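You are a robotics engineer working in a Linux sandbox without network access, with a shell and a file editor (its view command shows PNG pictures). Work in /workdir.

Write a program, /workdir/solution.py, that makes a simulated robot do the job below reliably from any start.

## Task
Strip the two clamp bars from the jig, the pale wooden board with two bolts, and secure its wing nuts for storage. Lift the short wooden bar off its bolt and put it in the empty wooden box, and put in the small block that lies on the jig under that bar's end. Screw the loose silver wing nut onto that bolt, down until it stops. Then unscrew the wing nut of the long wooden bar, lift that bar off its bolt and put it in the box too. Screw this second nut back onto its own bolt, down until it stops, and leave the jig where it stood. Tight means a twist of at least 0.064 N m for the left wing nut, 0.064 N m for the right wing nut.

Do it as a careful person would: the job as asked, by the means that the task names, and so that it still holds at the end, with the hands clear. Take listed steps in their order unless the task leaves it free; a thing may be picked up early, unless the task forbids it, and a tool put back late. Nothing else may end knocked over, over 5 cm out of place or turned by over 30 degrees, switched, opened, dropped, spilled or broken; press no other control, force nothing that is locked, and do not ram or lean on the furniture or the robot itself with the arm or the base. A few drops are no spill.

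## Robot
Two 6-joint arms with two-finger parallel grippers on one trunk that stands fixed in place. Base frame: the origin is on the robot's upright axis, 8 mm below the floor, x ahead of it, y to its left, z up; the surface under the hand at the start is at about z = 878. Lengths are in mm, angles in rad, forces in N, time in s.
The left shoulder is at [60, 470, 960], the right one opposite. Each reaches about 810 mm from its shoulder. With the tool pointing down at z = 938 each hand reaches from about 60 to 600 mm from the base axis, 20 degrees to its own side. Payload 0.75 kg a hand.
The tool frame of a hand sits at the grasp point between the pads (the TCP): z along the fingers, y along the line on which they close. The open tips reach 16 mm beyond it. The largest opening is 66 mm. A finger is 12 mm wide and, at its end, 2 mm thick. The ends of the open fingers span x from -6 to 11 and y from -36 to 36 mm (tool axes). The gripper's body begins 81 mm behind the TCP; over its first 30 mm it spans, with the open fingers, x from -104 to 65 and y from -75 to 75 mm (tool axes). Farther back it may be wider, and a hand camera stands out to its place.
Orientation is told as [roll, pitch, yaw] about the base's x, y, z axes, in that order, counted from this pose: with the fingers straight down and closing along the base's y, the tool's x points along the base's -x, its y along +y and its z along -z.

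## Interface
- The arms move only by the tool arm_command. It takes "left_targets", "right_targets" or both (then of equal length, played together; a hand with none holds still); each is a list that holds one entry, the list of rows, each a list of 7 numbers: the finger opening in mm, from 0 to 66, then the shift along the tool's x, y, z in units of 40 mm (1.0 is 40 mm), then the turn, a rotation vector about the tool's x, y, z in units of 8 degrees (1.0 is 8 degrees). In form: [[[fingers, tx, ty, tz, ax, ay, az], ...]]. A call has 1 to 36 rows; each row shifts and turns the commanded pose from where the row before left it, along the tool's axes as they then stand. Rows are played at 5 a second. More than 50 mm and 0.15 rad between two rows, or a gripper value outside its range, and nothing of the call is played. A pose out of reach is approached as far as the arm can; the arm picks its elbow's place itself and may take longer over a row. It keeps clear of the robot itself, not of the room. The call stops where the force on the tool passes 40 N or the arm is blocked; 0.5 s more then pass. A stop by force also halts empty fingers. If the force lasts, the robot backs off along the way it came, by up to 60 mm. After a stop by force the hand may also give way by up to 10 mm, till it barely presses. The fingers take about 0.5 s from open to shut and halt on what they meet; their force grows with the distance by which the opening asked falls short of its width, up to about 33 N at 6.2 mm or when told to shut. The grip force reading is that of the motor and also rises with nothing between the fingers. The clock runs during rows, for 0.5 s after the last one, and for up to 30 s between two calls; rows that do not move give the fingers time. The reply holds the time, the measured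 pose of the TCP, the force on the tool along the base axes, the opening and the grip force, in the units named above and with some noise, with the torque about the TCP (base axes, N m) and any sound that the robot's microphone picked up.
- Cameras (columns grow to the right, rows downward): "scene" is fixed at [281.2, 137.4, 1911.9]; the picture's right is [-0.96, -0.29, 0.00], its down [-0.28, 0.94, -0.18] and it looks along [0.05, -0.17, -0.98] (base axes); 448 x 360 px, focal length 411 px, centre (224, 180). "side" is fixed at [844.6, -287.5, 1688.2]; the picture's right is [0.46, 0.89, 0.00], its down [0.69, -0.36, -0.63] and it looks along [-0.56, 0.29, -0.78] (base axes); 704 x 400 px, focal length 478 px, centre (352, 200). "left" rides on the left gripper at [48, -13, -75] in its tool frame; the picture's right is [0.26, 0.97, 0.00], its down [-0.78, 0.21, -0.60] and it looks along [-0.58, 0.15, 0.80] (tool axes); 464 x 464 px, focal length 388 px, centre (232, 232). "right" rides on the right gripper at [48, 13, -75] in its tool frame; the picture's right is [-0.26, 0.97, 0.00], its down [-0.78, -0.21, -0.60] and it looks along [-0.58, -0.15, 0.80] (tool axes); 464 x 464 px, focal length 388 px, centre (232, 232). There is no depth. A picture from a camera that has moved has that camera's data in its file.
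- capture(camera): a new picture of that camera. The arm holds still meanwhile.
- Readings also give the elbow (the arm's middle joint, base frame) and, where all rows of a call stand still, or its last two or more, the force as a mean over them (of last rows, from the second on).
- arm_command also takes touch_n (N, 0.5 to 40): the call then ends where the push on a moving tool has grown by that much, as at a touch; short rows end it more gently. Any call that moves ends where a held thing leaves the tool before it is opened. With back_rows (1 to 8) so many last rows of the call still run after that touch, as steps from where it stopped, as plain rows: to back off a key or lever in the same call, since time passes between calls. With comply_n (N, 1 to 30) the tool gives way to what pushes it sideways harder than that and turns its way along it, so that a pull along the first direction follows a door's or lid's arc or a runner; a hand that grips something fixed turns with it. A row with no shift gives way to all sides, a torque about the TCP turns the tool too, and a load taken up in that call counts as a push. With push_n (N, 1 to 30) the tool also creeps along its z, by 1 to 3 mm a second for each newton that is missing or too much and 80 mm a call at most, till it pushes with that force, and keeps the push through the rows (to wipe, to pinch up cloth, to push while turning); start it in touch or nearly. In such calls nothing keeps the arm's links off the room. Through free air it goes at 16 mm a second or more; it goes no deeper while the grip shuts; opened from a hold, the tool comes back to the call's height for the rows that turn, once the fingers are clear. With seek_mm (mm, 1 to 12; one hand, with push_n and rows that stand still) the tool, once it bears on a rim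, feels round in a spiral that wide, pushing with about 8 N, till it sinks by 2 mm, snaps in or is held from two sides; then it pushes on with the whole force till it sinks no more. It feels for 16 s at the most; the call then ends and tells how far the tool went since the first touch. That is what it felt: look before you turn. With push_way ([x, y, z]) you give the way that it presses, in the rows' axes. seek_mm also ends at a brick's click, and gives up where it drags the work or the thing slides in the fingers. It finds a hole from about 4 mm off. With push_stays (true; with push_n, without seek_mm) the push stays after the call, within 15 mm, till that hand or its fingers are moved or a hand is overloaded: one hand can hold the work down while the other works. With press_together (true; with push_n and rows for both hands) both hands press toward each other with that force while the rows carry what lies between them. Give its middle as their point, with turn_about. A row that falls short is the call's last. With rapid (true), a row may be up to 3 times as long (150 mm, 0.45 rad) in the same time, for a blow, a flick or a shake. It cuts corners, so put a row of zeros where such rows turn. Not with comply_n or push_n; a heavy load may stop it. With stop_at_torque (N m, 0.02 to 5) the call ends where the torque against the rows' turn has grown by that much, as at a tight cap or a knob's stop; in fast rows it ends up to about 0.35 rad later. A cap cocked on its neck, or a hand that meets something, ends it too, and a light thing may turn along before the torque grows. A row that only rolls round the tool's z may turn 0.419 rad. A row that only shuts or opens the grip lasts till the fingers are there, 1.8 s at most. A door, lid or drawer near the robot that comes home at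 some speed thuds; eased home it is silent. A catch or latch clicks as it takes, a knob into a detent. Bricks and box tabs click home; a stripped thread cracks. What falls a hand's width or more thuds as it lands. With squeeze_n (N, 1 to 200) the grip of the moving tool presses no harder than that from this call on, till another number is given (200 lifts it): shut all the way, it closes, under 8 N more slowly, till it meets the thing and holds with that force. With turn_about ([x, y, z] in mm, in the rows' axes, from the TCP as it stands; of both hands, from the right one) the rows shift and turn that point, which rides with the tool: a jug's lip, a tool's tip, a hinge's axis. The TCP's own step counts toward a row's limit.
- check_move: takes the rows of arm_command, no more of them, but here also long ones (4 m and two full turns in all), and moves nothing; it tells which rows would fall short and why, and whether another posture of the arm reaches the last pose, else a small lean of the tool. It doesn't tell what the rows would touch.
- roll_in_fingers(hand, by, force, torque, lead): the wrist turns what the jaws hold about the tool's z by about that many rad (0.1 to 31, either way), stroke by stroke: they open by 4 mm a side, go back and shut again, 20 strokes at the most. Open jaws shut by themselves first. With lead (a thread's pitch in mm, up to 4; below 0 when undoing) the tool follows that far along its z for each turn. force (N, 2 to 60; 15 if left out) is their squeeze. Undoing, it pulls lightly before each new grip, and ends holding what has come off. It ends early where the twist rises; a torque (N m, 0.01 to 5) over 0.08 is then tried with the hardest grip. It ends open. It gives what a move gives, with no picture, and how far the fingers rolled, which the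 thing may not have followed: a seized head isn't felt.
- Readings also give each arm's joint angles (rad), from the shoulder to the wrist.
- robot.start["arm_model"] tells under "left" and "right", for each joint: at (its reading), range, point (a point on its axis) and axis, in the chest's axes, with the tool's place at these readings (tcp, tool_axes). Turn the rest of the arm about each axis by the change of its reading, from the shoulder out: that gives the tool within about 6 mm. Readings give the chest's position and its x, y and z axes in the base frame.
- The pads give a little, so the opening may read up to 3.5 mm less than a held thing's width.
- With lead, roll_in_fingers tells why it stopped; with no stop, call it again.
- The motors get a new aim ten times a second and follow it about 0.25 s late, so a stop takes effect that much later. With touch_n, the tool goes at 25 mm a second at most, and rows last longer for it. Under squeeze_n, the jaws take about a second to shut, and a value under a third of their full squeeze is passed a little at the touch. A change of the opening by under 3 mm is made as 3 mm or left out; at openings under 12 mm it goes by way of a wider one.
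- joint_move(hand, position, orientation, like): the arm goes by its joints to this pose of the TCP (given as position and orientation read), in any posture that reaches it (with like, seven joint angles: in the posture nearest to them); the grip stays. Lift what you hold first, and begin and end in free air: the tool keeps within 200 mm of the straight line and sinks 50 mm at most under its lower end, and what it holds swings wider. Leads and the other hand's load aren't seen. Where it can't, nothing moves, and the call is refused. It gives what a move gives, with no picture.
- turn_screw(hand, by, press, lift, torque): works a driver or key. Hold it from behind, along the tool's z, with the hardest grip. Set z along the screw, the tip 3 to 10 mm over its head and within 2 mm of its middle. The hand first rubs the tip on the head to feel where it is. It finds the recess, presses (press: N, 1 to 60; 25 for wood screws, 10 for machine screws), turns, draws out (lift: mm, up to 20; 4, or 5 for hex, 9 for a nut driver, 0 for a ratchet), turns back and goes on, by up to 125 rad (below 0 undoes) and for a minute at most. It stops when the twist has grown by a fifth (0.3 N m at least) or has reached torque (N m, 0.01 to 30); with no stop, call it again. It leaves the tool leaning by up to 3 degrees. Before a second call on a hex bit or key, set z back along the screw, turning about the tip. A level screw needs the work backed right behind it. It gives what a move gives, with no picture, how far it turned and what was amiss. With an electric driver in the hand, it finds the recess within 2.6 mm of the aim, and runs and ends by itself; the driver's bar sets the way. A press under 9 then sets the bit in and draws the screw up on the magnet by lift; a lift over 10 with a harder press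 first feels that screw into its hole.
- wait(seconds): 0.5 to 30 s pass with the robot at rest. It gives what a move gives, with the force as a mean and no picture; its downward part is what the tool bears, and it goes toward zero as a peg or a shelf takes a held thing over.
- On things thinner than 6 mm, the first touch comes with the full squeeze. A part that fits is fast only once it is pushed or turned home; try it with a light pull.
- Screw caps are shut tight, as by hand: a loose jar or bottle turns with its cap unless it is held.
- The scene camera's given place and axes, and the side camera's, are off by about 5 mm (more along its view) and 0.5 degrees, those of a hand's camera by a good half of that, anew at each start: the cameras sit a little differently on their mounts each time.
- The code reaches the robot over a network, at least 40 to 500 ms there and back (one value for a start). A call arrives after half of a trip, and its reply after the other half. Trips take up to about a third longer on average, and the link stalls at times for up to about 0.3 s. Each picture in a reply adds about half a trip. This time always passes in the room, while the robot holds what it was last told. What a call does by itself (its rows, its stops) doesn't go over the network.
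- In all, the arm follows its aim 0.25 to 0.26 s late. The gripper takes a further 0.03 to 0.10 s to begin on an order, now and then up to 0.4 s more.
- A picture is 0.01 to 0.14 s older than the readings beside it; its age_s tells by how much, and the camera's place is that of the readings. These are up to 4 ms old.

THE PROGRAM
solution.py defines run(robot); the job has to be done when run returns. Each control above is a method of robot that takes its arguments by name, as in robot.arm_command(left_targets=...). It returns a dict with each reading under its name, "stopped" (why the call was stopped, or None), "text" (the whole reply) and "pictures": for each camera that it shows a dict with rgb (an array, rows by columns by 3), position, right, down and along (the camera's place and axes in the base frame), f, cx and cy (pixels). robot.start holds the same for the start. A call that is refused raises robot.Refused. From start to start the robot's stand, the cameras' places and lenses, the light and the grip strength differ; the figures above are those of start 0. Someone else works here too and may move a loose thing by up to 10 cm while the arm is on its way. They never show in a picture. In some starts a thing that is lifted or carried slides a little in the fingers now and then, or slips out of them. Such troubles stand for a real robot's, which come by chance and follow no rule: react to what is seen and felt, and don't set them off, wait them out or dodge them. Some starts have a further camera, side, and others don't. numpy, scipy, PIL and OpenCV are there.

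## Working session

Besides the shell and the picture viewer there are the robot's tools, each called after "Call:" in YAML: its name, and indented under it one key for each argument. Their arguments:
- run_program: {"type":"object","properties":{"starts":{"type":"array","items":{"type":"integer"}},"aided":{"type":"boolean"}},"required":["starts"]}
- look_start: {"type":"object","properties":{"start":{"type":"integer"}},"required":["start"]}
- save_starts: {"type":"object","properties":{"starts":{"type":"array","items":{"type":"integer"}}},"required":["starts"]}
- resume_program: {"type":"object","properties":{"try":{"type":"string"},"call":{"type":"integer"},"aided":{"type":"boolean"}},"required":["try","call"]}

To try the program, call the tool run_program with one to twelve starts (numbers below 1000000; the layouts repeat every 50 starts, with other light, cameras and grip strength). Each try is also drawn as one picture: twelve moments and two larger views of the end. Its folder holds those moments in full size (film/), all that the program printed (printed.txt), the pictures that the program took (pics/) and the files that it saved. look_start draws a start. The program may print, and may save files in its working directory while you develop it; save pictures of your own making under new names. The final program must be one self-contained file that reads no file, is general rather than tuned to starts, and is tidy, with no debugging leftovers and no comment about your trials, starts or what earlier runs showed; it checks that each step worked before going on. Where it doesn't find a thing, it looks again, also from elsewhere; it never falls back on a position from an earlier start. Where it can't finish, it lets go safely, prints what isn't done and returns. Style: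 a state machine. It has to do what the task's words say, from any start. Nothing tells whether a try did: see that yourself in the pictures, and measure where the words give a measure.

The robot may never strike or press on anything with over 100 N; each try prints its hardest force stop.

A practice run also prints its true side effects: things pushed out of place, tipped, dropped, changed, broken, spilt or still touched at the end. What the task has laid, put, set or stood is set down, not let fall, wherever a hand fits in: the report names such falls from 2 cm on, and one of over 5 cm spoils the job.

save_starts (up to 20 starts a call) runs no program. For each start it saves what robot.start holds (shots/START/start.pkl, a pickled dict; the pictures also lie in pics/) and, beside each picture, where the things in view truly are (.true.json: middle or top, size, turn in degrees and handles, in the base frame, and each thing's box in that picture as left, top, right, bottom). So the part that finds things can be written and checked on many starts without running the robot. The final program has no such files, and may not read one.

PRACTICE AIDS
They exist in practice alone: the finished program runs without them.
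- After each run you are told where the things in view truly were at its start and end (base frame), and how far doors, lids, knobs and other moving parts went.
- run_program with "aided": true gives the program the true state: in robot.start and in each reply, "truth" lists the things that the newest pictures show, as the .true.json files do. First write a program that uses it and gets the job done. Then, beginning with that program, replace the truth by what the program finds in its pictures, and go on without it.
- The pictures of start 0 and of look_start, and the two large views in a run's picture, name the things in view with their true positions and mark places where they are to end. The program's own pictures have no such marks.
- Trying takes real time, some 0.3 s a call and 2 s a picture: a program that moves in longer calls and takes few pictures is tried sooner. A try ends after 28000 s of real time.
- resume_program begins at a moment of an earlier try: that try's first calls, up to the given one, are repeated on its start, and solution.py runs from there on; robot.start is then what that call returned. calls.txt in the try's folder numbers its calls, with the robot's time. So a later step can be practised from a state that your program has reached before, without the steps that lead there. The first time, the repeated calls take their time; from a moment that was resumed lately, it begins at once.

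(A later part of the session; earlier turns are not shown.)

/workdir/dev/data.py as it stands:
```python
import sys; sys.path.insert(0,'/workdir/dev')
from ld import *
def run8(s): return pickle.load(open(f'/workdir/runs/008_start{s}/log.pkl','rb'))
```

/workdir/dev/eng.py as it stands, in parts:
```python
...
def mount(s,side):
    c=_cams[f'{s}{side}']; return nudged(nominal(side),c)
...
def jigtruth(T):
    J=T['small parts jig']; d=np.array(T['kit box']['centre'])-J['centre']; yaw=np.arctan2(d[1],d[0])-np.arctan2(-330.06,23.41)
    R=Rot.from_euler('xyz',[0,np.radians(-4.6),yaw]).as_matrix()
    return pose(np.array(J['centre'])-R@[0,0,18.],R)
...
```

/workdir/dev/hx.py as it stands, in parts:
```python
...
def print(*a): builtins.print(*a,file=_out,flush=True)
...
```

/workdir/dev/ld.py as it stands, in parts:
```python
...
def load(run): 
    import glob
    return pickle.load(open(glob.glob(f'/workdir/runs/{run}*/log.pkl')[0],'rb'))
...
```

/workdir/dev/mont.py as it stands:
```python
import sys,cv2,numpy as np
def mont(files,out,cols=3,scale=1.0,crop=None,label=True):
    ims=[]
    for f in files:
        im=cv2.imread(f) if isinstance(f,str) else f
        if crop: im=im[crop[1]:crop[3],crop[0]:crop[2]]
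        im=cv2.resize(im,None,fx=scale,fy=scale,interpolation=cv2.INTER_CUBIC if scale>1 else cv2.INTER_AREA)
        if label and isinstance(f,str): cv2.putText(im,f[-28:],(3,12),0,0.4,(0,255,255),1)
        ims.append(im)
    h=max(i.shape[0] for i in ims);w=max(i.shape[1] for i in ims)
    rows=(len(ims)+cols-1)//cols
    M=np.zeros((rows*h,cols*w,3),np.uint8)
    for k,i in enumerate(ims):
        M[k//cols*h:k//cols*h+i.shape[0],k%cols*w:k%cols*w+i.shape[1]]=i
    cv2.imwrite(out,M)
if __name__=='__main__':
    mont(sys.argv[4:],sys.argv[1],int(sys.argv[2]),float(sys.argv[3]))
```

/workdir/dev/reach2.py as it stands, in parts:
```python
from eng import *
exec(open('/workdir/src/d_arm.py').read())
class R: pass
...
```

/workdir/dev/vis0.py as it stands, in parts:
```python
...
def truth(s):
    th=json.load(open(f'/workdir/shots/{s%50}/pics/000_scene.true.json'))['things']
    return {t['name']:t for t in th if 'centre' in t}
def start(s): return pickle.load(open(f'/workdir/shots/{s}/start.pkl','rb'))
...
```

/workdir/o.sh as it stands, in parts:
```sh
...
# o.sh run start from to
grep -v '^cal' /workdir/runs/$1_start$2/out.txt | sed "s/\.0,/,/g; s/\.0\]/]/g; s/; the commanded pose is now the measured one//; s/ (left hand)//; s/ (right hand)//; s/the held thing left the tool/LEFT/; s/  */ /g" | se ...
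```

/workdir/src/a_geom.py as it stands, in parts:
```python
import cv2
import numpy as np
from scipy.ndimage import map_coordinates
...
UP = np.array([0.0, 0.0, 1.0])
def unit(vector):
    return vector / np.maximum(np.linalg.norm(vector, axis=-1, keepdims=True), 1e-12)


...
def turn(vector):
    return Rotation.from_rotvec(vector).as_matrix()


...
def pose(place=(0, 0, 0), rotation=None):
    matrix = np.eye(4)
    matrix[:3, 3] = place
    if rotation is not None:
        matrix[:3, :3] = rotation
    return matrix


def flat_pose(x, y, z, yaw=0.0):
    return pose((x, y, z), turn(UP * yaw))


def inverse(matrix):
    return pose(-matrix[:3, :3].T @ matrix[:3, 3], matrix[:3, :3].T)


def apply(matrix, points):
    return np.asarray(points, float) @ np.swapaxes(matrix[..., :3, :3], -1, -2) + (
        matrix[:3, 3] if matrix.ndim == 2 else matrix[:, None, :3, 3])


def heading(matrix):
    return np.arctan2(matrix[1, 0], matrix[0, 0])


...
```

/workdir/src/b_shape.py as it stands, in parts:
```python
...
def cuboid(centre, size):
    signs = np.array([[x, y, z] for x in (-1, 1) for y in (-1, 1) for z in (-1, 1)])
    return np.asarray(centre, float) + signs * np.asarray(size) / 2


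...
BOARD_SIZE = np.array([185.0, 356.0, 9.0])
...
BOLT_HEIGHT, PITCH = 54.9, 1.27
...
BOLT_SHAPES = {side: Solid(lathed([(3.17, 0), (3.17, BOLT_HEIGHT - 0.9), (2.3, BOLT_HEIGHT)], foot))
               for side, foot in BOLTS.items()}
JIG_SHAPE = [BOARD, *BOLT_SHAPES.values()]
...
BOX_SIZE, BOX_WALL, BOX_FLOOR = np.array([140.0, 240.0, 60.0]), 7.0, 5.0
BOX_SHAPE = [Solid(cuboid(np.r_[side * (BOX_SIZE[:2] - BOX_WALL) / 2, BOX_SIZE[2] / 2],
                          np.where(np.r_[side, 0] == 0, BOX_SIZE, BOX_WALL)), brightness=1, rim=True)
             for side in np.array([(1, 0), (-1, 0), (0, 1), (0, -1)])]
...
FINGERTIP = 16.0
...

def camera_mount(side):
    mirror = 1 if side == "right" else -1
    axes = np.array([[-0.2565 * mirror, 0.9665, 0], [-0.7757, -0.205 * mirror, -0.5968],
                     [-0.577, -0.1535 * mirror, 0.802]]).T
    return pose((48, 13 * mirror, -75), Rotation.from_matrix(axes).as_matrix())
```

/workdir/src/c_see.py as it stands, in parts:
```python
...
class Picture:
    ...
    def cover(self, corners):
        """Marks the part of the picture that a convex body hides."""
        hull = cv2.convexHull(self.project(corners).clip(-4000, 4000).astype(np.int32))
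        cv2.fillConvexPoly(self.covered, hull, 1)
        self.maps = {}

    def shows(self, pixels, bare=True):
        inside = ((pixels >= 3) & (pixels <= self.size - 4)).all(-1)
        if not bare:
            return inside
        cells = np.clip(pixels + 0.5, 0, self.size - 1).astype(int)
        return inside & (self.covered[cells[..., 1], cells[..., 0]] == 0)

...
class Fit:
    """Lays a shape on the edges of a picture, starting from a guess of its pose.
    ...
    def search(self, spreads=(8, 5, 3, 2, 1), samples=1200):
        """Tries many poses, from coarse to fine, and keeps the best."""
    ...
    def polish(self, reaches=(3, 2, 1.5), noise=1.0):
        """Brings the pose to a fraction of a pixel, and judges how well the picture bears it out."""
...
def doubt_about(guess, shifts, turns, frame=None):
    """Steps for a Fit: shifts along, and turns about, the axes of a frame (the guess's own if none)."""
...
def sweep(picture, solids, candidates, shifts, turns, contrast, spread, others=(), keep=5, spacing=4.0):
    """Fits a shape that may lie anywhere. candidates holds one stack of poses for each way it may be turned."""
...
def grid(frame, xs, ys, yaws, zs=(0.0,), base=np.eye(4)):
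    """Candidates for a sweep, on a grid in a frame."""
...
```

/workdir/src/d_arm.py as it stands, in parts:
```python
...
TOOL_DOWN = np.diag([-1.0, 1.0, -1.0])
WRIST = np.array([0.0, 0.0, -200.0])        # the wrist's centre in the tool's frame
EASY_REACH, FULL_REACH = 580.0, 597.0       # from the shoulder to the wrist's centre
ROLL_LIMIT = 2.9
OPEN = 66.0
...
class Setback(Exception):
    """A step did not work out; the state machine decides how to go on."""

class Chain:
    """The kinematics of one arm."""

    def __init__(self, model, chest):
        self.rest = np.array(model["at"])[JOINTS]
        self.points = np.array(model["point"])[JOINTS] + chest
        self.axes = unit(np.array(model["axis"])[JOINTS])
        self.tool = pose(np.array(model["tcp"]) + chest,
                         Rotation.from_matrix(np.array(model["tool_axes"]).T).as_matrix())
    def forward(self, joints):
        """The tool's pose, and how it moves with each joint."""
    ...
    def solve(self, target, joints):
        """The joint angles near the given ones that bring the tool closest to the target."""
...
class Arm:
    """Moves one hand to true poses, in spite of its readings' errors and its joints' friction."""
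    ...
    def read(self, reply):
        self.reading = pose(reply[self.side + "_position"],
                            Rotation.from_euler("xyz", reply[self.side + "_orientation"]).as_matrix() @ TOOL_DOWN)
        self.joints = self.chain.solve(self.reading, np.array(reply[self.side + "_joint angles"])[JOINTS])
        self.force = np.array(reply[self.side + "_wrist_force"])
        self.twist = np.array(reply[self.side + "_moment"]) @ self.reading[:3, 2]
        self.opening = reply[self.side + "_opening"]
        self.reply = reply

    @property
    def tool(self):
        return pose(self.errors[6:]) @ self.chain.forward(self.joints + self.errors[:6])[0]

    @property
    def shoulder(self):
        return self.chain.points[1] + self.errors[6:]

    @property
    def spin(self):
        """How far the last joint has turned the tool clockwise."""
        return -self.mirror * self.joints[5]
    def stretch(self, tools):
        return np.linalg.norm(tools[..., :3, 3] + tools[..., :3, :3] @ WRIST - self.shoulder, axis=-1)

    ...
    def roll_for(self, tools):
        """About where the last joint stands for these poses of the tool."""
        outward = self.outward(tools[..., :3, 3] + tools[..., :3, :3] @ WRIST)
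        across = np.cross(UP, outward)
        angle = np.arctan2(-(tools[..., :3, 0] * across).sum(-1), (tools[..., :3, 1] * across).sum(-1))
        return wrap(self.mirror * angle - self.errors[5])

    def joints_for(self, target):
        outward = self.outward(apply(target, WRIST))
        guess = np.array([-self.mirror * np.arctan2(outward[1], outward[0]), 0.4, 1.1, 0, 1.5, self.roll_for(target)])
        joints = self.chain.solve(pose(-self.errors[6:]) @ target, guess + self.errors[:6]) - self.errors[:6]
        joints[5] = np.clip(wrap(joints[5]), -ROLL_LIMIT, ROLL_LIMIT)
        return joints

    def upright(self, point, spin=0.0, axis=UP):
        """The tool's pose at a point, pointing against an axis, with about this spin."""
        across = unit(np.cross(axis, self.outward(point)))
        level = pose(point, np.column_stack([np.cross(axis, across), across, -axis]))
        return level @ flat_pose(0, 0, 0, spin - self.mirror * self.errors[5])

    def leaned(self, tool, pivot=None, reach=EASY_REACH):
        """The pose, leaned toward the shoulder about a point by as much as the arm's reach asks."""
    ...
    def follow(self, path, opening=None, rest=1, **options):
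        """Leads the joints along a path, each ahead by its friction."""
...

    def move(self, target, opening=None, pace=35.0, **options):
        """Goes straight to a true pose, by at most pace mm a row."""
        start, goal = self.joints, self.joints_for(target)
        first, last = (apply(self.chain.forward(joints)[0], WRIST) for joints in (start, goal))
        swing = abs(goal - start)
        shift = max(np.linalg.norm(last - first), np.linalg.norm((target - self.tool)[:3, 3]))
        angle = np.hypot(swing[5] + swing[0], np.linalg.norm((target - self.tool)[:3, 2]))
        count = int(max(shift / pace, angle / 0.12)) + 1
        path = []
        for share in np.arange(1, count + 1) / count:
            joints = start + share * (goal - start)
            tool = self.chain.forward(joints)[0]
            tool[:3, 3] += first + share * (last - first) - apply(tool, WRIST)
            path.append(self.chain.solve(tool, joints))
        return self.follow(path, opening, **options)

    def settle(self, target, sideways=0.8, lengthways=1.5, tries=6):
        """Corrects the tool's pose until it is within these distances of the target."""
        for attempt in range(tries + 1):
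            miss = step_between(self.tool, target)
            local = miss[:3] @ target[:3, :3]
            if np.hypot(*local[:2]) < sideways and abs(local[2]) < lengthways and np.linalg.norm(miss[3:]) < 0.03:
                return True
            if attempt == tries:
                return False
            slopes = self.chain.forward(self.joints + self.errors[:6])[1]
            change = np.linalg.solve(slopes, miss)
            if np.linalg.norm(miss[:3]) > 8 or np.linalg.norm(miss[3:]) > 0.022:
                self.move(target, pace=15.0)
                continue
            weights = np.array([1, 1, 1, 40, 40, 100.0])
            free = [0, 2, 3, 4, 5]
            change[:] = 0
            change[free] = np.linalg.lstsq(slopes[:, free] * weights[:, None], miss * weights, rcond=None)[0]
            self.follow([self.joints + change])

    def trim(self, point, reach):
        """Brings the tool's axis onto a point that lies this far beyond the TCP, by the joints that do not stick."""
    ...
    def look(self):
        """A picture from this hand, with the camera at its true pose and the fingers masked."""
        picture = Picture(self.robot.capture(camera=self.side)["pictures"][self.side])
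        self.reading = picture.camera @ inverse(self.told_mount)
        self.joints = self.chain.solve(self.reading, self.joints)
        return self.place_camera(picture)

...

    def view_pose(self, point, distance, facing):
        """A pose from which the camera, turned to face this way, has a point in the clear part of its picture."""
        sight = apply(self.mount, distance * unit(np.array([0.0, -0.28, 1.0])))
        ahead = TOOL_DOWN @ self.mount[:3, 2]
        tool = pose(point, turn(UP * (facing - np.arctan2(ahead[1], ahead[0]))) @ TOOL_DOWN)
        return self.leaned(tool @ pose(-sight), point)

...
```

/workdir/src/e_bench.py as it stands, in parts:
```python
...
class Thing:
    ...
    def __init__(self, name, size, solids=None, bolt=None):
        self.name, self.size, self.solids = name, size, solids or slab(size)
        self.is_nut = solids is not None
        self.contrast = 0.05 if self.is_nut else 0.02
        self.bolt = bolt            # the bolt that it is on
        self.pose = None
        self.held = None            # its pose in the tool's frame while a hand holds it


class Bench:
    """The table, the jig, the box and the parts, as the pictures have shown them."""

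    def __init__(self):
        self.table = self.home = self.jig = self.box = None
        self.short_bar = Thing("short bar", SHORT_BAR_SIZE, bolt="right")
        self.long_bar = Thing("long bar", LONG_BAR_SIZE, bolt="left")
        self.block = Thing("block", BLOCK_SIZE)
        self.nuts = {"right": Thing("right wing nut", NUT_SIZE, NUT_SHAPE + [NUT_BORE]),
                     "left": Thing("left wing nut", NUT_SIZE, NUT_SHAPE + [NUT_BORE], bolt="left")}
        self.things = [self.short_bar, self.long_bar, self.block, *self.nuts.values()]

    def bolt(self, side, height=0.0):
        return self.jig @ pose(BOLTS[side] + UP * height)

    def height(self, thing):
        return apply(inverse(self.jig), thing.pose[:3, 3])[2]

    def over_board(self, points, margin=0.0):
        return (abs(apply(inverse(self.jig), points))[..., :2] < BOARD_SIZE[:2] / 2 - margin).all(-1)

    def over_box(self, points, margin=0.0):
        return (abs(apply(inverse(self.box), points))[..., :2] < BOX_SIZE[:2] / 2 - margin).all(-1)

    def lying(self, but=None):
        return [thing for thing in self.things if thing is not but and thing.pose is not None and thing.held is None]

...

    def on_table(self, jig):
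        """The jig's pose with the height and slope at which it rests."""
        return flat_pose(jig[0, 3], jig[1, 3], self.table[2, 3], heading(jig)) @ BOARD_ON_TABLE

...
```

View /workdir/start0/pics/000_side.png

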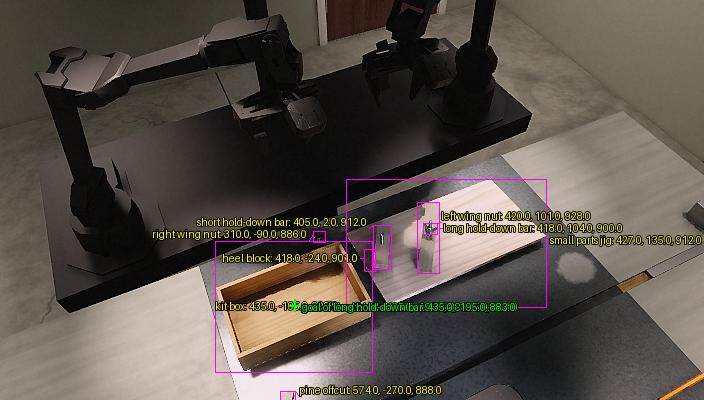

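```bash
cd /workdir; cat dev/vw.py dev/eng.py; python - <<'E'
import pickle,json,glob
s=pickle.load(open('shots/0/start.pkl','rb'))
print(s['arm_model']['left']['range'])
print(list(s.keys()))
print(glob.glob('shots/0/*')+glob.glob('shots/0/pics/*'))
print(open(glob.glob('shots/0/**/*scene.true.json',recursive=True)[0]).read()[:1500].replace('\n','').replace('  ',''))
E
sed -n 1,30p dev/ld.py
```

```text
from eng import *
def logs(run,s): return pickle.load(open(glob.glob(f'/workdir/runs/{run}_start{s}/log.pkl')[0],'rb'))
def topic(x):
    rgb=x['rgb'] if 'rgb' in x else cv2.imdecode(x['png'],1)
    P=Picture(dict(rgb=rgb,f=x['f'],cx=rgb.shape[1]/2,cy=rgb.shape[0]/2,right=[1,0,0],down=[0,1,0],along=[0,0,1],position=[0,0,0])); P.camera=x['camera']; P.covered=x['covered'] if 'covered' in x else cv2.imdecode(x['cov'],0); return P
SH=dict(jig=JIG_SHAPE,nut=NUT_SHAPE+[NUT_BORE],box=BOX_SHAPE,short=slab(SHORT_BAR_SIZE),long=slab(LONG_BAR_SIZE),block=slab(BLOCK_SIZE))
if __name__=='__main__':
    ims=[]; cols=int(sys.argv[1]); sc=float(sys.argv[2])
    for a in sys.argv[3:]:
        run,s,sel=a.split(':'); L=logs(run,s)
        for i in (range(len(L)) if sel=='' else eval(f'list(np.r_[{sel.replace("~",":")}])')):
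            x=L[i]; im=show(topic(x),[(T,SH[k]) for T,k in x['items']],text=f'{s}:{i%len(L)} {x["tag"]}'); im=cv2.copyMakeBorder(im,0,464,0,464,0); ims.append(im[:464,:464])
    mont(ims,'/tmp/a.png',cols,sc)
import glob
for _f in ('a_geom','b_shape','c_see'): exec(open(f'/workdir/src/{_f}.py').read())
import sys,pickle,time; sys.path.insert(0,'/workdir/dev')
from data import *
from vis0 import truth,start
from kin import rpy2R,Kin,IDX
def nominal(side):
    s=1 if side=='right' else -1
    M=np.array([[-.2565*s,.9665,0],[-.7757,-.205*s,-.5968],[-.577,-.1535*s,.802]]).T
    U,_,V=np.linalg.svd(M); return pose([48,13.*s,-75],U@V)
_m,_cams=pickle.load(open('/workdir/dev/fingers.pkl','rb'))
def mount(s,side):
    c=_cams[f'{s}{side}']; return nudged(nominal(side),c)
def toolpose(st,side): return pose(st[side+'_position'],rpy2R(st[side+'_orientation']))
def fingers(w):
    out=[]
    for s in(-1,1):
        out.append(np.array([[x,s*(w/2+y),z] for x,y,z in [(-2.7,-1,17),(9,-1,17),(9,3.4,17),(-28,5.5,-55),(24,5.5,-55),(24,34,-55),(-28,34,-55)]]))
        out.append(np.array([[x,s*(w/2+y),z] for x,y,z in [(14,10,-8),(28,4,-40),(30,40,-30),(0,40,-30)]]))
    return out
def handpic(p,s):
    side=p['cam']; T=toolpose(p['state'],side); P=Picture(p); P.camera=T@mount(s,side); P.tool=T; P.side=side; P.q=np.array(p['state'][side+'_joint angles'])[IDX]; P.s=s
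    for f in fingers(p['state'][side+'_opening']): P.cover(apply(T,f))
    return P
def jigtruth(T):
    J=T['small parts jig']; d=np.array(T['kit box']['centre'])-J['centre']; yaw=np.arctan2(d[1],d[0])-np.arctan2(-330.06,23.41)
    R=Rot.from_euler('xyz',[0,np.radians(-4.6),yaw]).as_matrix()
    return pose(np.array(J['centre'])-R@[0,0,18.],R)
def armdoubt(P,obj,shift=6,ang=.04):
    piv=apply(P.tool,[0,0,-60]); D=np.zeros((6,6)); D[:3,:3]=np.eye(3)*shift
    for i,e in enumerate(np.eye(3)*ang): D[:3,3+i]=np.cross(e,obj[:3,3]-piv); D[3:,3+i]=e
    return D
def show(P,items,sc=1,gamma=.7,crop=None,text=None):
    im=(255*(P.rgb[...,::-1]/255.)**gamma).astype(np.uint8).copy(); 
    e=cv2.morphologyEx(P.covered,cv2.MORPH_GRADIENT,np.ones((2,2),np.uint8))>0; im[e]=(255,80,0)
    im=cv2.resize(im,None,fx=sc,fy=sc,interpolation=cv2.INTER_CUBIC)
    for it in items:
        T,solids=it[:2]; eye=apply(inverse(T),P.camera[:3,3]); o=Outline(solids,eye,4/sc*np.linalg.norm(eye)/P.focus)
        for u in P.project(apply(T,o.points)):
            if abs(u).max()<2000: cv2.circle(im,tuple((((u+.5)*sc-.5)*16).astype(int)),12,it[2] if len(it)>2 else (0,255,0),-1,cv2.LINE_AA,4)
    if crop is not None:
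        c,r=crop; u=(P.project(c)*sc).astype(int); r=int(r*sc); im=cv2.copyMakeBorder(im,r,r,r,r,0); u=np.clip(u,0,P.size*sc-1).astype(int); im=im[u[1]:u[1]+2*r,u[0]:u[0]+2*r].copy()
    if text: cv2.putText(im,text,(3,12),0,.45,(0,255,255),1)
    return im
[[-3.05433, 3.05433], [-1.81514, 1.22173], [0.0, 0.0], [0.03491, 3.10669], [-3.05433, 3.05433], [-1.8326, 2.19911], [-3.05433, 3.05433]]
['stopped', 'text', 't', 'left_position', 'left_orientation', 'left_wrist_force', 'left_moment', 'left_opening', 'left_grasp_force', 'left_joint angles', 'left_elbow', 'right_position', 'right_orientation', 'right_wrist_force', 'right_moment', 'right_opening', 'right_grasp_force', 'right_joint angles', 'right_elbow', 'chest position', 'chest axes', 'pictures', 'arm_model']
['shots/0/start.pkl', 'shots/0/pics', 'shots/0/pics/000_scene.png', 'shots/0/pics/000_left.json', 'shots/0/pics/000_left.png', 'shots/0/pics/000_side.true.json', 'shots/0/pics/000_scene.json', 'shots/0/pics/000_scene.true.json', 'shots/0/pics/000_right.true.json', 'shots/0/pics/000_right.png', 'shots/0/pics/000_left.true.json', 'shots/0/pics/000_side.json', 'shots/0/pics/000_right.json', 'shots/0/pics/000_side.png']
{"time_s": 0.0, "things": [{"name": "short hold-down bar", "centre": [405.0, 2.0, 912.0], "size": [105.0, 27.0, 12.0], "yaw": -34.0, "tilt": 11, "foot_top_z": [896.0, 928.0], "box": [174, 164, 210, 204]}, {"name": "kit box", "top": [435.0, -195.0, 883.0], "size": [222.0, 122.0], "yaw": -93.0}, {"name": "heel block", "centre": [418.0, -24.0, 901.0], "size": [36.0, 21.0, 14.0], "yaw": -62.0, "tilt": 5, "foot_top_z": [893.0, 910.0], "box": [185, 165, 196, 180]}, {"name": "small parts jig", "centre": [427.0, 135.0, 912.0], "size": [356.0, 185.0, 72.0], "yaw": -93.0, "tilt": 5, "foot_top_z": [869.0, 955.0],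 "box": [104, 155, 226, 318]}, {"name": "long hold-down bar", "centre": [418.0, 104.0, 900.0], "size": [172.0, 27.0, 12.0], "yaw": -39.0, "tilt": 5, "foot_top_z": [887.0, 912.0], "box": [151, 191, 198, 255]}, {"name": "right wing nut", "centre": [310.0, -90.0, 886.0], "size": [30.0, 17.0, 16.0], "yaw": -93.0, "tilt": 0, "foot_top_z": [878.0, 894.0], "box": [236, 156, 243, 168]}, {"name": "left wing nut", "centre": [420.0, 101.0, 928.0], "size": [19.0, 26.0, 16.0], "yaw": -93.0, "tilt": 5, "foot_top_z": [919.0, 938.0], "box": [167, 217, 178, 225]}, {"name": "kit box", "centre": [435.0, -195.0, 908.0], "size": [240.0, 140.0, 60.0], "yaw": -93.0, "tilt": 0, "foot_top_z": [878.0, 938.0], "box": [160, 53, 245, 162]}, {"name": "pine offcut", "centre": [574.0, -270.0, 888.0], "size": [22.0, 20.0, 14.0], "yaw": -128.0, "tilt": 90, "foot_top_z": [878.0, 897.0], "box": [157, 68, 168, 76]}
import pickle,numpy as np,cv2,sys
sys.path.insert(0,'/workdir/dev')
from mont import mont
from scipy.spatial.transform import Rotation as Rot
np.set_printoptions(suppress=True,linewidth=200,precision=3)
def load(run): 
    import glob
    return pickle.load(open(glob.glob(f'/workdir/runs/{run}*/log.pkl')[0],'rb'))
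def pics(L):
    out=[]
    for r in L:
        if 'taken' in r:
            for c,p in r['pictures'].items():
                p=dict(p); p['cam']=c; p['state']=r.get('state'); p['truth']=r.get('truth'); out.append(p)
    return out
def bgr(p): return np.ascontiguousarray(p['rgb'][...,::-1])
```

```bash
cd /workdir; cp -r src /tmp/src_v1; python - <<'E'
import re
p='src/c_see.py'; s=open(p).read()
s=s.replace('''    def shows(self, pixels, bare=True):''','''    def without(self, bodies):
        """A copy in which these convex bodies are masked too."""
        picture = copy.copy(self)
        picture.covered, picture.maps = self.covered.copy(), {}
        for corners in bodies:
            if (apply(inverse(self.camera), corners)[:, 2] > 10).all():
                picture.cover(corners)
        return picture

    def shows(self, pixels, bare=True):''')
open(p,'w').write(s)
p='src/a_geom.py'; s=open(p).read()
s=s.replace('import cv2\n','import copy\nfrom collections import Counter\nfrom enum import Enum\n\nimport cv2\n')
s=s.replace('''def heading(matrix):''','''def raised(matrix, height):
    return pose(UP * height) @ matrix


def heading(matrix):''')
open(p,'w').write(s)

p='src/b_shape.py'; s=open(p).read()
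s=s.replace('''def camera_mount(side):''','''def hand_points(opening):
    """Points on the fingers and on the front of the gripper's body, to judge its clearance by."""
    fingers = [(x, side * (opening / 2 + y), FINGERTIP - back) for back in (0, 6, 13, 21, 30, 40, 50, 62)
               for x in np.linspace(-1.7 - 0.364 * back, 8 + 0.204 * back, 2 + back // 18)
               for y in (0.1 * back, 2.35 + 0.43 * back) for side in (-1, 1)]
    rail = [(x, y, -76) for x in (-30, 30) for y in range(-80, 81, 20)]
    ends = [(x, y, -68) for x in (-110, -92, -74, 52, 70) for y in (-27, -9, 9, 27)]
    return np.array(fingers + rail + ends, float)


def camera_mount(side):''')
open(p,'w').write(s)

p='src/d_arm.py'; s=open(p).read()
a=s.index('    def move(self, target'); b=s.index('    def settle(')
s=s[:a]+'''    def path(self, start, goal, pace):
        """Joint angles that take the wrist along a straight line, by at most pace mm a step."""
        before, after = (self.chain.forward(joints)[0] for joints in (start, goal))
        first, last = apply(before, WRIST), apply(after, WRIST)
        swing = abs(goal - start)
        shift = max(np.linalg.norm(last - first), np.linalg.norm((after - before)[:3, 3]))
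        angle = np.hypot(swing[5] + swing[0], 1.2 * np.linalg.norm((after - before)[:3, 2]))
        count = int(max(shift / pace, angle / 0.12)) + 1
        path = []
        for share in np.arange(1, count + 1) / count:
            joints = start + share * (goal - start)
            tool = self.chain.forward(joints)[0]
            tool[:3, 3] += first + share * (last - first) - apply(tool, WRIST)
            path.append(self.chain.solve(tool, joints))
        return path

    def move(self, target, opening=None, pace=35.0, **options):
        """Goes straight to a true pose."""
        return self.follow(self.path(self.joints, self.joints_for(target), pace), opening, **options)

    def lower(self, target, sideways=0.8):
        """Comes down the last stretch to a pose, and corrects what the fingertips are still off by."""
        for _ in range(3):
            if self.move(target, pace=8.0) or (self.tool - target)[2, 3] < 1.5:
                break
        tip = apply(target, UP * FINGERTIP)
        for _ in range(2):
            if np.hypot(*apply(inverse(self.tool), tip)[:2]) > sideways:
                self.trim(tip, FINGERTIP)

'''+s[b:]
s=s.replace('''    @property
    def tool(self):
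        return pose(self.errors[6:]) @ self.chain.forward(self.joints + self.errors[:6])[0]
''','''    def tool_at(self, joints):
        return pose(self.errors[6:]) @ self.chain.forward(joints + self.errors[:6])[0]

    @property
    def tool(self):
        return self.tool_at(self.joints)
''')
a=s.index('    def view_pose(')
s=s[:a]+'''    def facing(self, point, distance, axes):
        """A pose with about these axes, from which the camera has a point in the clear part of its picture."""
        sight = apply(self.mount, distance * unit(np.array([0.0, -0.28, 1.0])))
        return self.leaned(pose(point, axes) @ pose(-sight), point)

    def view_pose(self, point, distance, bearing=None):
        """A pose for looking down at a point, along a bearing or else away from the shoulder."""
        if bearing is None:
            return self.facing(point, distance, self.upright(point)[:3, :3])
        ahead = TOOL_DOWN @ self.mount[:3, 2]
        return self.facing(point, distance, turn(UP * (bearing - np.arctan2(ahead[1], ahead[0]))) @ TOOL_DOWN)

    @property
    def parked(self):
        return self.upright(self.shoulder + (220, -self.mirror * 110, 150))
'''
open(p,'w').write(s)

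p='src/e_bench.py'; s=open(p).read()
s=s.replace('''        self.held = None            # its pose in the tool's frame while a hand holds it
''','''        self.held = None            # its pose in the tool's frame while a hand holds it
        self.corners = cuboid((0, 0, size[2] / 2), size)
        spans = [np.linspace(-length / 2, length / 2, int(length / 9) + 2) for length in size[:2]]
        self.underside = np.array([(x, y, 0) for x in spans[0] for y in spans[1]])

    @property
    def middle(self):
        return apply(self.pose, UP * self.size[2] / 2)
''')
s=s.replace('''    def on_table(self, jig):''','''    def alone(self, picture, thing):
        """The picture with all other parts masked."""
        return picture.without([apply(other.pose, other.corners) for other in self.lying(thing)])

    def ground(self, points):
        """The height of the table, the board or the box's floor under points."""
        normal, origin = self.jig[:3, 2], self.jig[:3, 3]
        board = origin[2] - (points[..., :2] - origin[:2]) @ normal[:2] / normal[2]
        level = np.where(self.over_board(points, -3), board, self.table[2, 3])
        return level if self.box is None else np.where(self.over_box(points), self.box[2, 3] + BOX_FLOOR, level)

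    def headroom(self, points):
        return (points[..., 2] - self.ground(points)).min(-1)

    def room(self, points, but=None):
        """How near a set of points comes to the bolts, the box's walls and the parts that lie about."""
        bodies = [(self.jig, bolt.corners) for bolt in BOLT_SHAPES.values()]
        bodies += [(thing.pose, thing.corners) for thing in self.lying(but)]
        bodies += [(self.box, wall.corners) for wall in BOX_SHAPE if self.box is not None]
        gaps = []
        for place, corners in bodies:
            local = apply(inverse(place), points)
            gaps.append(np.maximum(corners.min(0) - local, local - corners.max(0)).max(-1).min(-1))
        return np.min(gaps, axis=0)

    def resting(self, places, yaw):
        """The poses of a thing that lies at each of these places."""
        poses = np.where(self.over_board(places)[:, None, None], self.jig, self.table) @ flat_pose(0, 0, 0, yaw)
        poses[:, :3, 3] = np.c_[places[:, :2], self.ground(places)]
        return poses

    def on_table(self, jig):''')
s+='''
    def find_box(self, picture):
        """Looks for the box anywhere around the jig."""
        candidates = grid(self.table, np.arange(-150, 250, 10.0), np.arange(-520, 520, 10.0), np.arange(-1.57, 1.57, 0.07))
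        candidates = [poses[~self.over_board(poses[:, :3, 3], -50)] for poses in candidates]
        fits = sweep(picture, BOX_SHAPE, candidates, (6, 6, 4), (0.005, 0.005, 0.04), 0.06, 3, keep=4)
        return [fit.pose for fit in fits]

    def see_box(self, picture, guess, reach):
        """Finds the box within reach of a guess."""
        steps, twist = np.arange(-reach, reach + 0.1, 5.0), min(0.006 * reach, 0.7)
        candidates = grid(flat_pose(*guess[:2, 3], self.table[2, 3], heading(guess)), steps, steps,
                          np.arange(-twist, twist + 0.01, 0.04))
        fits = sweep(picture, BOX_SHAPE, candidates, (3, 3, 3), (0.01, 0.01, 0.025), 0.06, 5, keep=5)
        if not fits or fits[0].support < 0.45 or fits[0].seen < 0.3:
            return False
        for thing in self.lying():
            if self.box is not None and self.over_box(thing.middle):
                thing.pose = fits[0].pose @ inverse(self.box) @ thing.pose
        self.box = fits[0].pose
        return True

    def accept(self, thing, fits):
        if not fits or fits[0].merit < (0.3 if thing.is_nut else 0.15) or fits[0].support < 0.45 or fits[0].seen < 0.4:
            return False
        thing.pose = fits[0].pose
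        return True

    def see_bar_on_bolt(self, picture, bar):
        """Finds a bar on its bolt, turned any way, flat or propped up."""
        candidates = grid(self.bolt(bar.bolt), [-4, 0, 4], [-4, 0, 4], np.arange(0, np.pi, 0.04), [0, 7, 14])
        return self.accept(bar, sweep(self.alone(picture, bar), bar.solids, candidates, (2.5, 1.5, 4), (0.05, 0.08, 0.03),
                                      bar.contrast, 3, [(self.jig, JIG_SHAPE[1:])], keep=3))

    def see_again(self, picture, thing):
        """Finds a thing close to where it was last seen."""
        steps = np.arange(-10, 10.1, 2.0)
        candidates = grid(pose(thing.pose[:3, 3]), steps, steps, np.arange(-0.2, 0.21, 0.04),
                          base=pose(rotation=thing.pose[:3, :3]))
        return self.accept(thing, sweep(self.alone(picture, thing), thing.solids, candidates, (1.5, 1.5, 1.0),
                                        (0.015, 0.015, 0.03), thing.contrast, 3, [(self.jig, JIG_SHAPE[1:])], keep=3, spacing=3))

    def see_lying(self, picture, thing, centre):
        """Finds a thing that lies anywhere around a place."""
        step = 3.0 if thing.is_nut else 4.0
        places = grid(pose(centre), *[np.arange(-120, 120.1, step)] * 2, [0])[0][:, :3, 3]
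        places[:, 2] = self.ground(places)
        candidates = [self.resting(places, yaw) for yaw in np.arange(0, np.pi, min(0.2, 8 / thing.size[0]))]
        return self.accept(thing, sweep(self.alone(picture, thing), thing.solids, candidates, (2.5, 2.5, 1.5),
                                        (0.015, 0.015, min(0.1, 4 / thing.size[0])), thing.contrast, 3, keep=8, spacing=3))

    def see_held(self, picture, thing, tool):
        """Finds how a thing sits in the hand."""
        guess = tool @ thing.held
        doubt = doubt_about(guess, (2.5, 0.5, 2.5), (0.02, 0.08, 0.04), tool @ pose(UP * 10))
        fit = Fit(picture, thing.solids, guess, doubt, thing.contrast, spacing=3).search().polish()
        if fit.support < 0.4:
            return False
        thing.pose, thing.held = fit.pose, inverse(tool) @ fit.pose
        return True
'''
open(p,'w').write(s)
E
cat > src/f_move.py <<'E'

# ---------------------------------------------------------------- choosing grips

LEANS = np.arange(-40, 41, 5.0)     # degrees about the line on which the fingers close
TIP_GAP = 3.5                       # how far the fingertips stay above a thing's underside
PLAY = 16.0                         # how much wider than a thing the fingers open
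NEVER = np.inf


def crowding(room):
    return np.where(room < 2, NEVER, 3 * np.maximum(12 - room, 0) ** 2 - 0.2 * np.minimum(room, 40))


class Grip:
    """One way to hold a thing: across one of its level axes, with the hand leaned about that axis."""

    def __init__(self, thing, axis, sign, lean):
        self.thing, self.width, self.lean = thing, thing.size[axis], lean
        self.cost = lean ** 2 / 5
        closing = sign * np.eye(3)[axis]
        along = turn(closing * np.radians(lean)) @ -UP
        tool = pose(rotation=np.column_stack([np.cross(closing, along), closing, along])) @ pose(-UP * (FINGERTIP - 4))
        lowest = apply(tool, hand_points(0)[:8])[:, 2].min()
        self.tool = raised(tool, TIP_GAP - lowest)      # in the thing's frame

    def costs(self, bench, arm, places, rise=20.0):
        """How awkward it is for an arm to hold the thing so at each of these poses, and to rise from there."""
        tools = places @ self.tool
        able = (arm.stretch(raised(tools, rise)) < EASY_REACH + 5) & (abs(arm.roll_for(tools)) < ROLL_LIMIT - 0.5)
        costs = np.full(len(tools), NEVER)
        if able.any():
            points = apply(tools[able], hand_points(self.width + PLAY))
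            costs[able] = np.where(bench.headroom(points) < -2, NEVER, self.cost + arm.roll_for(tools[able]) ** 2
                                   + crowding(bench.room(points, self.thing)))
        return costs


def grips_for(thing):
    axes = [0] if thing.is_nut else [axis for axis in (0, 1) if thing.size[axis] + PLAY < OPEN]
    return sorted((Grip(thing, axis, sign, lean) for axis in axes for sign in (-1, 1) for lean in LEANS),
                  key=lambda grip: grip.cost)


def best_grips(bench, arm, offers, places):
    """For each pose the least cost and the grip for it, out of offers of grips with a cost of their own."""
    best, chosen = np.full(len(places), NEVER), np.full(len(places), None)
    for grip, extra in offers.items():
        unsettled = np.flatnonzero(best > grip.cost + extra)
        costs = grip.costs(bench, arm, places[unsettled]) + extra
        better = costs < best[unsettled]
        best[unsettled[better]], chosen[unsettled[better]] = costs[better], grip
    return best, chosen


def free_places(bench, thing):
    """Poses on the board where a thing can be set down for a while, and how cramped each is."""
    margin = 20 + thing.size[0] / 20
    xs, ys = (np.linspace(margin - half, half - margin, int(half / 7)) for half in BOARD_SIZE[:2] / 2)
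    places = np.concatenate(grid(bench.jig, xs, ys, np.radians(np.arange(0, 360, 15))))
    costs = crowding(bench.room(apply(places, thing.underside), thing) - 4)
    return places[costs < NEVER], costs[costs < NEVER]


# ---------------------------------------------------------------- fetching and carrying

CLEARANCE = 16.0
NEAR_VIEW, SEARCH_VIEW = 175.0, 250.0


class Porter:
    """Finds, picks up, carries and sets down the loose things, with one hand at a time."""

    def __init__(self, bench, arms):
        self.bench, self.arms = bench, arms
        self.arm = self.load = None

    def use(self, arm):
        """Parks the hand that was at work, to make way for this one."""
        if self.arm not in (arm, None):
            self.travel(self.arm.parked)
        self.arm = arm

    def lift_needed(self, tools):
        """How much higher than these poses the hand and its load are clear of everything."""
        points = hand_points(self.arm.opening)
        if self.load:
            points = np.vstack([points, apply(self.load.held, self.load.underside)])
        points = apply(np.array(tools), points).reshape(-1, 3)
        lift = max(0.0, CLEARANCE - self.bench.headroom(points))
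        while self.bench.room(points + UP * lift) < CLEARANCE:
            lift += 4.0
        return lift

    def go(self, target, **options):
        stopped = self.arm.move(self.arm.leaned(target, reach=EASY_REACH + 10), **options)
        self.check_load()
        if stopped and "reach" not in stopped:
            raise Setback(f"the {self.arm.side} hand was {stopped}")

    def travel(self, target):
        """Rises as far as needed, and crosses over to a pose or to the first clear place above it."""
        arm, start = self.arm, self.arm.tool
        target = raised(target, self.lift_needed([target]))
        path = [start] + [arm.tool_at(joints) for joints in arm.path(arm.joints, arm.joints_for(target), 15.0)]
        low = [tool[2, 3] + lift for tool in path for lift in [self.lift_needed([tool])] if lift > 0]
        level = max(low, default=-np.inf)
        if level > start[2, 3]:
            self.go(raised(start, level - start[2, 3] + 3), pace=20.0)
        self.go(raised(target, max(level - target[2, 3], 0)))
        if level > target[2, 3] + 5:
            self.go(target)

    def view(self, point, distance, bearing=None):
        self.travel(self.arm.view_pose(point, distance, bearing))
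        if self.arm.opening < OPEN - 4:
            self.arm.grip(OPEN)
        return self.arm.look()

    def nearest_arm(self, point):
        return min(self.arms, key=lambda arm: np.linalg.norm(point - arm.shoulder) - 120 * (arm is self.arm))

    def find(self, thing, centre):
        """Looks for a loose thing at a place, and then from places farther and farther around it."""
        spots = [centre + self.bench.table[:3, :3] @ (x, y, 0) for x in (0, -110, 110) for y in (0, -110, 110, -220, 220)]
        for spot in sorted(spots, key=lambda spot: np.linalg.norm(spot - centre) + 0.6 * np.linalg.norm(spot[:2])):
            self.use(self.nearest_arm(spot))
            if self.bench.see_lying(self.view(spot, SEARCH_VIEW), thing, spot):
                if self.bench.see_again(self.view(thing.middle, NEAR_VIEW + thing.size[0] / 3), thing):
                    thing.bolt = None
                    return
        thing.pose = None
        raise Setback(f"the {thing.name} is nowhere to be seen")

    def check_load(self):
        load = self.load
        if load:
            load.pose = self.arm.tool @ load.held
            if self.arm.opening < 8 or "left the tool" in (self.arm.reply["stopped"] or ""):
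                self.arm.grip(0)
                if self.arm.opening < 8:
                    self.load = load.held = None
                    raise Missing(load, f"the {load.name} slipped out of the hand")

    def pick(self, arm, grip):
        thing, bench = grip.thing, self.bench
        self.use(arm)
        self.travel(arm.facing(thing.middle, NEAR_VIEW + thing.size[0] / 3, (thing.pose @ grip.tool)[:3, :3]))
        if arm.opening < OPEN - 4:
            arm.grip(OPEN)
        if not bench.see_again(arm.look(), thing):
            raise Missing(thing, f"the {thing.name} is no longer where it was")
        arm.grip(grip.width + PLAY)
        self.travel(raised(thing.pose @ grip.tool, 30))
        close = raised(thing.pose @ grip.tool, thing.size[2] + 3)
        arm.move(close, pace=15.0)
        arm.settle(close, 2.0, 4.0, 3)
        if not bench.see_again(arm.look(), thing) and thing.is_nut:
            raise Missing(thing, f"the {thing.name} is no longer where it was")
        arm.lower(thing.pose @ grip.tool)
        arm.grip(0)
        if not -4 < arm.opening - grip.width < 2:
            arm.grip(grip.width + PLAY)
            raise Missing(thing, f"the fingers did not close on the {thing.name}")
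        self.load, thing.held = thing, inverse(arm.tool) @ thing.pose
        thing.held[1, 3] = 0
        if thing.bolt:
            way = bench.jig[:3, 2] * (BOLT_HEIGHT + 12 - bench.height(thing))
            self.go(pose(way) @ arm.tool, pace=5.0)
            thing.bolt = None

    def put(self, place):
        """Sets the load down at a pose, and lets go of it."""
        arm, thing = self.arm, self.load
        self.travel(raised(place @ inverse(thing.held), 25))
        self.bench.see_held(arm.look(), thing, arm.tool)
        target = place @ inverse(thing.held)
        self.go(raised(target, 18), pace=15.0)
        arm.settle(raised(target, 18), 2.0, 5.0, 3)
        self.check_load()
        arm.lower(target, 3.0)
        self.check_load()
        self.release()

    def release(self):
        self.arm.grip(min(self.arm.opening + PLAY, OPEN))
        self.load.held = self.load = None

    def take(self, thing, wanted):
        """Gets a thing into a hand, by way of the other hand where need be.

        wanted(arm, grip) tells the cost of going on with that grip.
        """
        bench, rise = self.bench, 60.0 if thing.bolt else 20.0
        for _ in range(3):
            grips = grips_for(thing)
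            here = {arm: {grip: grip.costs(bench, arm, thing.pose[None], rise)[0] for grip in grips} for arm in self.arms}
            there = {arm: {grip: wanted(arm, grip) for grip in grips} for arm in self.arms}
            plans = [(here[arm][grip] + there[arm][grip], arm, grip, None) for arm in self.arms for grip in grips]
            if min(plan[0] for plan in plans) > 300:
                places, cramped = free_places(bench, thing)
                onward = np.min([best_grips(bench, arm, there[arm], places)[0] for arm in self.arms], axis=0)
                onward += cramped + 300 + np.linalg.norm(places[:, :3, 3] - thing.middle, axis=1) / 50
                places, onward = places[onward < NEVER], onward[onward < NEVER]
                for arm in self.arms if len(places) else []:
                    costs, chosen = best_grips(bench, arm, here[arm], places)
                    best = np.argmin(costs + onward)
                    plans.append((costs[best] + onward[best], arm, chosen[best], places[best]))
            cost, arm, grip, place = min(plans, key=lambda plan: plan[0])
            if cost == NEVER:
                raise Missing(thing, f"no hand can get hold of the {thing.name}")
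            self.pick(arm, grip)
            if place is None:
                return grip
            self.put(place)
            rise = 20.0
        raise Setback(f"the {thing.name} does not come within reach")

    def box_places(self, thing, slot):
        """Poses in the box around a slot, and the cost of each."""
        steps = np.arange(-8, 8.1, 4.0)
        floor = self.bench.box @ pose((*slot, BOX_FLOOR))
        yaws = np.arange(4) * np.pi / 2 if thing is self.bench.block else (0, np.pi)
        places = np.concatenate(grid(floor, steps, 2 * steps, yaws))
        room = self.bench.room(apply(places, thing.underside + UP * 5), thing)
        return places, 3 * np.maximum(9 - room, 0) ** 2 + np.linalg.norm((places - floor)[:, :3, 3], axis=1) ** 2 / 2

    def stow(self, thing, slot):
        """Puts a thing in the box."""
        bench = self.bench
        places, costs = self.box_places(thing, slot)
        grip = self.take(thing, lambda arm, grip: (grip.costs(bench, arm, places, 60.0) + costs).min() / 2)
        self.put(places[np.argmin(grip.costs(bench, self.arm, places, 60.0) + costs)])
        if not bench.see_again(self.view(thing.middle, SEARCH_VIEW, heading(bench.box) + np.pi / 2), thing):
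            raise Missing(thing, f"the {thing.name} is not where it was put")
E
python - <<'E'
p='/workdir/src/d_arm.py'; s=open(p).read()
s=s.replace('''class Chain:''','''class Missing(Setback):
    """A thing is not where it was thought to be, and has to be looked for."""

    def __init__(self, thing, message):
        super().__init__(message)
        self.thing = thing


class Chain:''')
open(p,'w').write(s)
E
cat > dev/plan.py <<'E'
from eng import *
for _f in ('d_arm','e_bench','f_move'): exec(open(f'/workdir/src/{_f}.py').read())
class R: pass
SL={'short bar':(17,-48),'block':(16,66),'long bar':(-17,18)}
def setup(s):
    r=R(); r.start=start(s); T=truth(s); b=Bench(); J=jigtruth(T)
    b.table=flat_pose(J[0,3],J[1,3],J[2,3]-16.8,heading(J)); b.jig=b.home=J; b.box=b.table@pose((23.5,-330,0))
    b.short_bar.pose=J@pose((-15.9,-133.8,19.3),Rot.from_euler('xyz',[-4.3,-7.1,-30.9],degrees=True).as_matrix())@pose((0,0,-6))
    b.long_bar.pose=J@flat_pose(-8.5,-32.3,0,np.radians(-36.2)); b.block.pose=J@flat_pose(-2.6,-159.4,0,np.radians(30))
    b.nuts['right'].pose=b.table@flat_pose(-107,-230,0,np.pi/2); b.nuts['left'].pose=b.bolt('left',27)
    return b,[Arm(r,k) for k in('left','right')]
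if __name__=='__main__':
  for s in map(int,sys.argv[1:]):
    b,A=setup(s); P=Porter(b,A); out=[]; t0=time.time()
    def pick(arm,grip): P.arm=arm; P.load=grip.thing; grip.thing.bolt=None; out.append(f'{arm.side[0]}{grip.lean:.0f}')
    def put(pl):
        P.load.pose=pl; l=inverse(b.jig)@pl
        if b.over_board(pl[:3,3]): out.append(f'({l[0,3]:.0f},{l[1,3]:.0f},{np.degrees(heading(l)):.0f})')
    P.pick,P.put=pick,put; P.view=lambda *a:None; b.see_again=lambda *a:True
    try:
        for th in(b.short_bar,b.block,b.nuts['right'],b.long_bar):
            out.append('|')
            if th.is_nut:
                best=min(A,key=lambda a:a.stretch(a.upright(b.bolt('right',76)[:3,3],0,b.jig[:3,2])))
                P.take(th,lambda arm,grip:0 if arm is best and grip.lean==0 else NEVER); th.pose=b.bolt('right'); b.nuts['left'].pose=None
            else: P.stow(th,SL[th.name])
    except Setback as e: out.append(str(e))
    print(s,' '.join(out),f'{time.time()-t0:.0f}s')
E
cd dev; python plan.py $(seq 0 24) & python plan.py $(seq 25 49) >/tmp/p2; wait; cat /tmp/p2
```

```text
0 | l-5 (-67,-140,60) r-5 | r-5 | r0 (-71,-130,75) l0 | l0 (-64,-87,-90) r-10 3s
1 | l-5 (-67,-140,60) r-20 | l-5 (-71,-143,75) r-20 | l0 | l-5 (-64,-149,75) r-20 4s
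2 | l-5 (-67,-127,45) r-5 | l-15 (-71,-143,60) r-5 | r0 (-71,-143,90) l0 | l0 (-64,-87,15) r-15 3s
3 | l-5 (-67,-102,-75) r-5 | r0 | l0 | l0 (-64,-87,-90) r-10 2s
4 | l-5 (-67,-102,-75) r-5 | r-5 | r0 (-71,-117,-105) l0 | l0 (-64,-75,-105) r-10 3s
5 | l-5 (-67,-102,-75) r-5 | r0 | r0 (-71,-117,-120) l0 | l0 (-64,-87,-90) r-10 4s
6 | l-5 (-67,-102,-75) r-5 | r0 | r0 (-71,-117,-105) l0 | l0 (-64,-100,15) r-5 3s
7 | l-5 (-67,-140,60) r-15 | l-5 (-71,-156,60) r-10 | l-5 (12,78,60) l0 | l-5 (-64,-149,75) r-15 4s
8 | l-5 (-67,-140,60) r-5 | r-10 | r0 (-71,-143,90) l0 | l0 (-64,-100,15) r-15 3s
9 | l-5 (-67,-140,60) r-5 | l-10 (-71,-156,75) r-5 | r0 (-71,-143,90) l0 | l0 (-64,-100,15) r-15 3s
10 | l-5 (-67,-140,60) r-10 | l-10 (-71,-156,75) r-10 | r-10 (-71,-157,165) l0 | l-5 (-64,-149,75) r-10 3s
11 | l-5 (-67,-89,-90) r0 | r0 | r0 | l0 (-64,-87,-90) r0 2s
12 | l-5 (-67,-102,-75) r-5 | r0 | r0 (-71,-117,-120) l0 | l0 (-64,-87,-90) r-10 4s
13 | l-5 (-67,-140,60) r-5 | r0 | r0 (-71,-130,-90) l0 | l0 (-64,-75,-90) r-15 4s
14 | l-5 (-67,-127,45) r-5 | l-15 (-71,-156,60) r0 | r-5 (-71,-130,105) l0 | l0 (-64,-75,-90) r-20 4s
15 | l-40 (-67,-102,0) r-15 | no hand can get hold of the block 1s
16 | r10 | r0 | r0 | l0 (-64,-75,-105) r0 2s
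17 | l-5 (-67,-140,60) r-15 | l-5 (-71,-156,75) r-15 | l0 | l5 (-64,-149,-105) r-15 4s
18 | r10 | r0 | r0 | l0 (-64,-75,-105) r0 2s
19 | l-5 (-67,-89,-90) r0 | r0 | r0 | l0 (-64,-75,-105) r-5 3s
20 | l-5 (-67,-153,75) r-25 | l-15 (-71,-143,75) r-25 | l-10 (24,78,75) l0 | l-5 (-64,-149,75) r-25 4s
21 | l-5 (-67,-140,60) r-5 | r-10 | r0 (-71,-143,90) l0 | l0 (-64,-100,15) r-15 4s
22 | l-5 (-67,-140,60) r-5 | l-5 (-71,-156,60) r0 | r0 (-71,-143,90) l0 | l0 (-64,-100,15) r-15 5s
23 | l-20 (-67,-102,15) r-15 | l-35 (-71,-156,60) r0 | r0 | l-15 (-64,-87,-90) r-15 3s
24 | l-5 (-67,-140,60) r-5 | r5 | r0 (-71,-143,90) l0 | l0 (-64,-100,15) r-15 4s
25 | l-5 (-67,-89,-90) r0 | r0 | r0 | l0 (-64,-87,-90) r0 3s
26 | l-5 (-67,-89,-90) r0 | r0 | r0 | l0 (-64,-87,-90) r0 2s
27 | l-5 (-67,-89,-90) r0 | r0 | r0 (-71,-117,-120) l0 | l0 (-64,-75,-105) r-5 4s
28 | l-5 (-67,-140,60) r-15 | l-5 (-71,-156,75) r-15 | l0 | l-5 (-64,-149,75) r-15 2s
29 | l-5 (-67,-102,-75) r-5 | r0 | r0 (-71,-117,-120) l0 | l0 (-64,-100,15) r-5 4s
30 | l-5 (-67,-140,60) r-15 | l-5 (-71,-156,75) r-15 | l0 | l0 (-64,-149,75) r-15 4s
31 | l-5 (-67,-140,60) r-5 | l-5 (-71,-156,60) r0 | l0 | l0 (-64,-62,-105) r-25 5s
32 | l-5 (-67,-102,-75) r0 | r0 | r0 (-71,-117,-120) l0 | l0 (-64,-87,-90) r-5 4s
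33 | l-5 (-67,-140,60) r-5 | r-5 | r0 (-71,-130,90) l0 | l0 (-64,-100,15) r-10 3s
34 | l-5 (-67,-140,60) r-5 | l-5 (-71,-156,60) r0 | r0 (-71,-143,90) l0 | l0 (-64,-100,15) r-15 5s
35 | l-20 (-67,-102,15) r-5 | r0 | r0 | l-10 (-64,-75,-105) r-10 2s
36 | l-5 (-67,-140,60) r-5 | l-10 (-71,-156,60) r0 | r0 (-71,-143,90) l0 | l0 (-64,-87,-90) r-15 5s
37 | l-5 (-67,-102,-75) r0 | r0 | r0 | l0 (-64,-75,-105) r-5 2s
38 | r10 | r0 | r0 | l0 (-64,-75,-105) r0 2s
39 | l-5 (-67,-89,-90) r0 | r0 | r0 | l0 (-64,-87,-90) r0 3s
40 | l-5 (-67,-140,60) r-5 | l-5 (-71,-156,75) r-5 | r-5 (-71,-157,75) l0 | l0 (-64,-62,-105) r-25 5s
41 | l-5 (-67,-102,-75) r-5 | r0 | r0 (-71,-117,-120) l0 | l0 (-64,-75,-105) r-10 4s
42 | l-5 (-67,-140,60) r-10 | l-5 (-71,-156,75) r-10 | l0 | l0 (-64,-149,75) r-10 4s
43 | l-5 (-67,-140,60) r-5 | l-5 (-71,-156,60) r0 | r0 (-71,-157,75) l0 | l0 (-64,-100,15) r-20 7s
44 | l-5 (-67,-102,-75) r-5 | r0 | r0 (-71,-117,75) l0 | l0 (-64,-87,-90) r-10 4s
45 | l-5 (-67,-89,-90) r-5 | r0 | r0 (-71,-117,-120) l0 | l0 (-64,-100,15) r-5 4s
46 | l-5 (-67,-153,60) r-10 | l-5 (-71,-156,75) r-10 | l0 | l0 (-64,-149,75) r-15 5s
47 | l-5 (-67,-140,60) r-5 | l-5 (-71,-156,60) r0 | r0 (-71,-143,90) l0 | l0 (-64,-62,-105) r-20 8s
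48 | l-5 (-67,-89,-90) r0 | r0 | r0 | l0 (-64,-87,-90) r0 3s
49 | l-5 (-67,-102,-75) r0 | r0 | r0 | l0 (-64,-87,-90) r-5 2s
```

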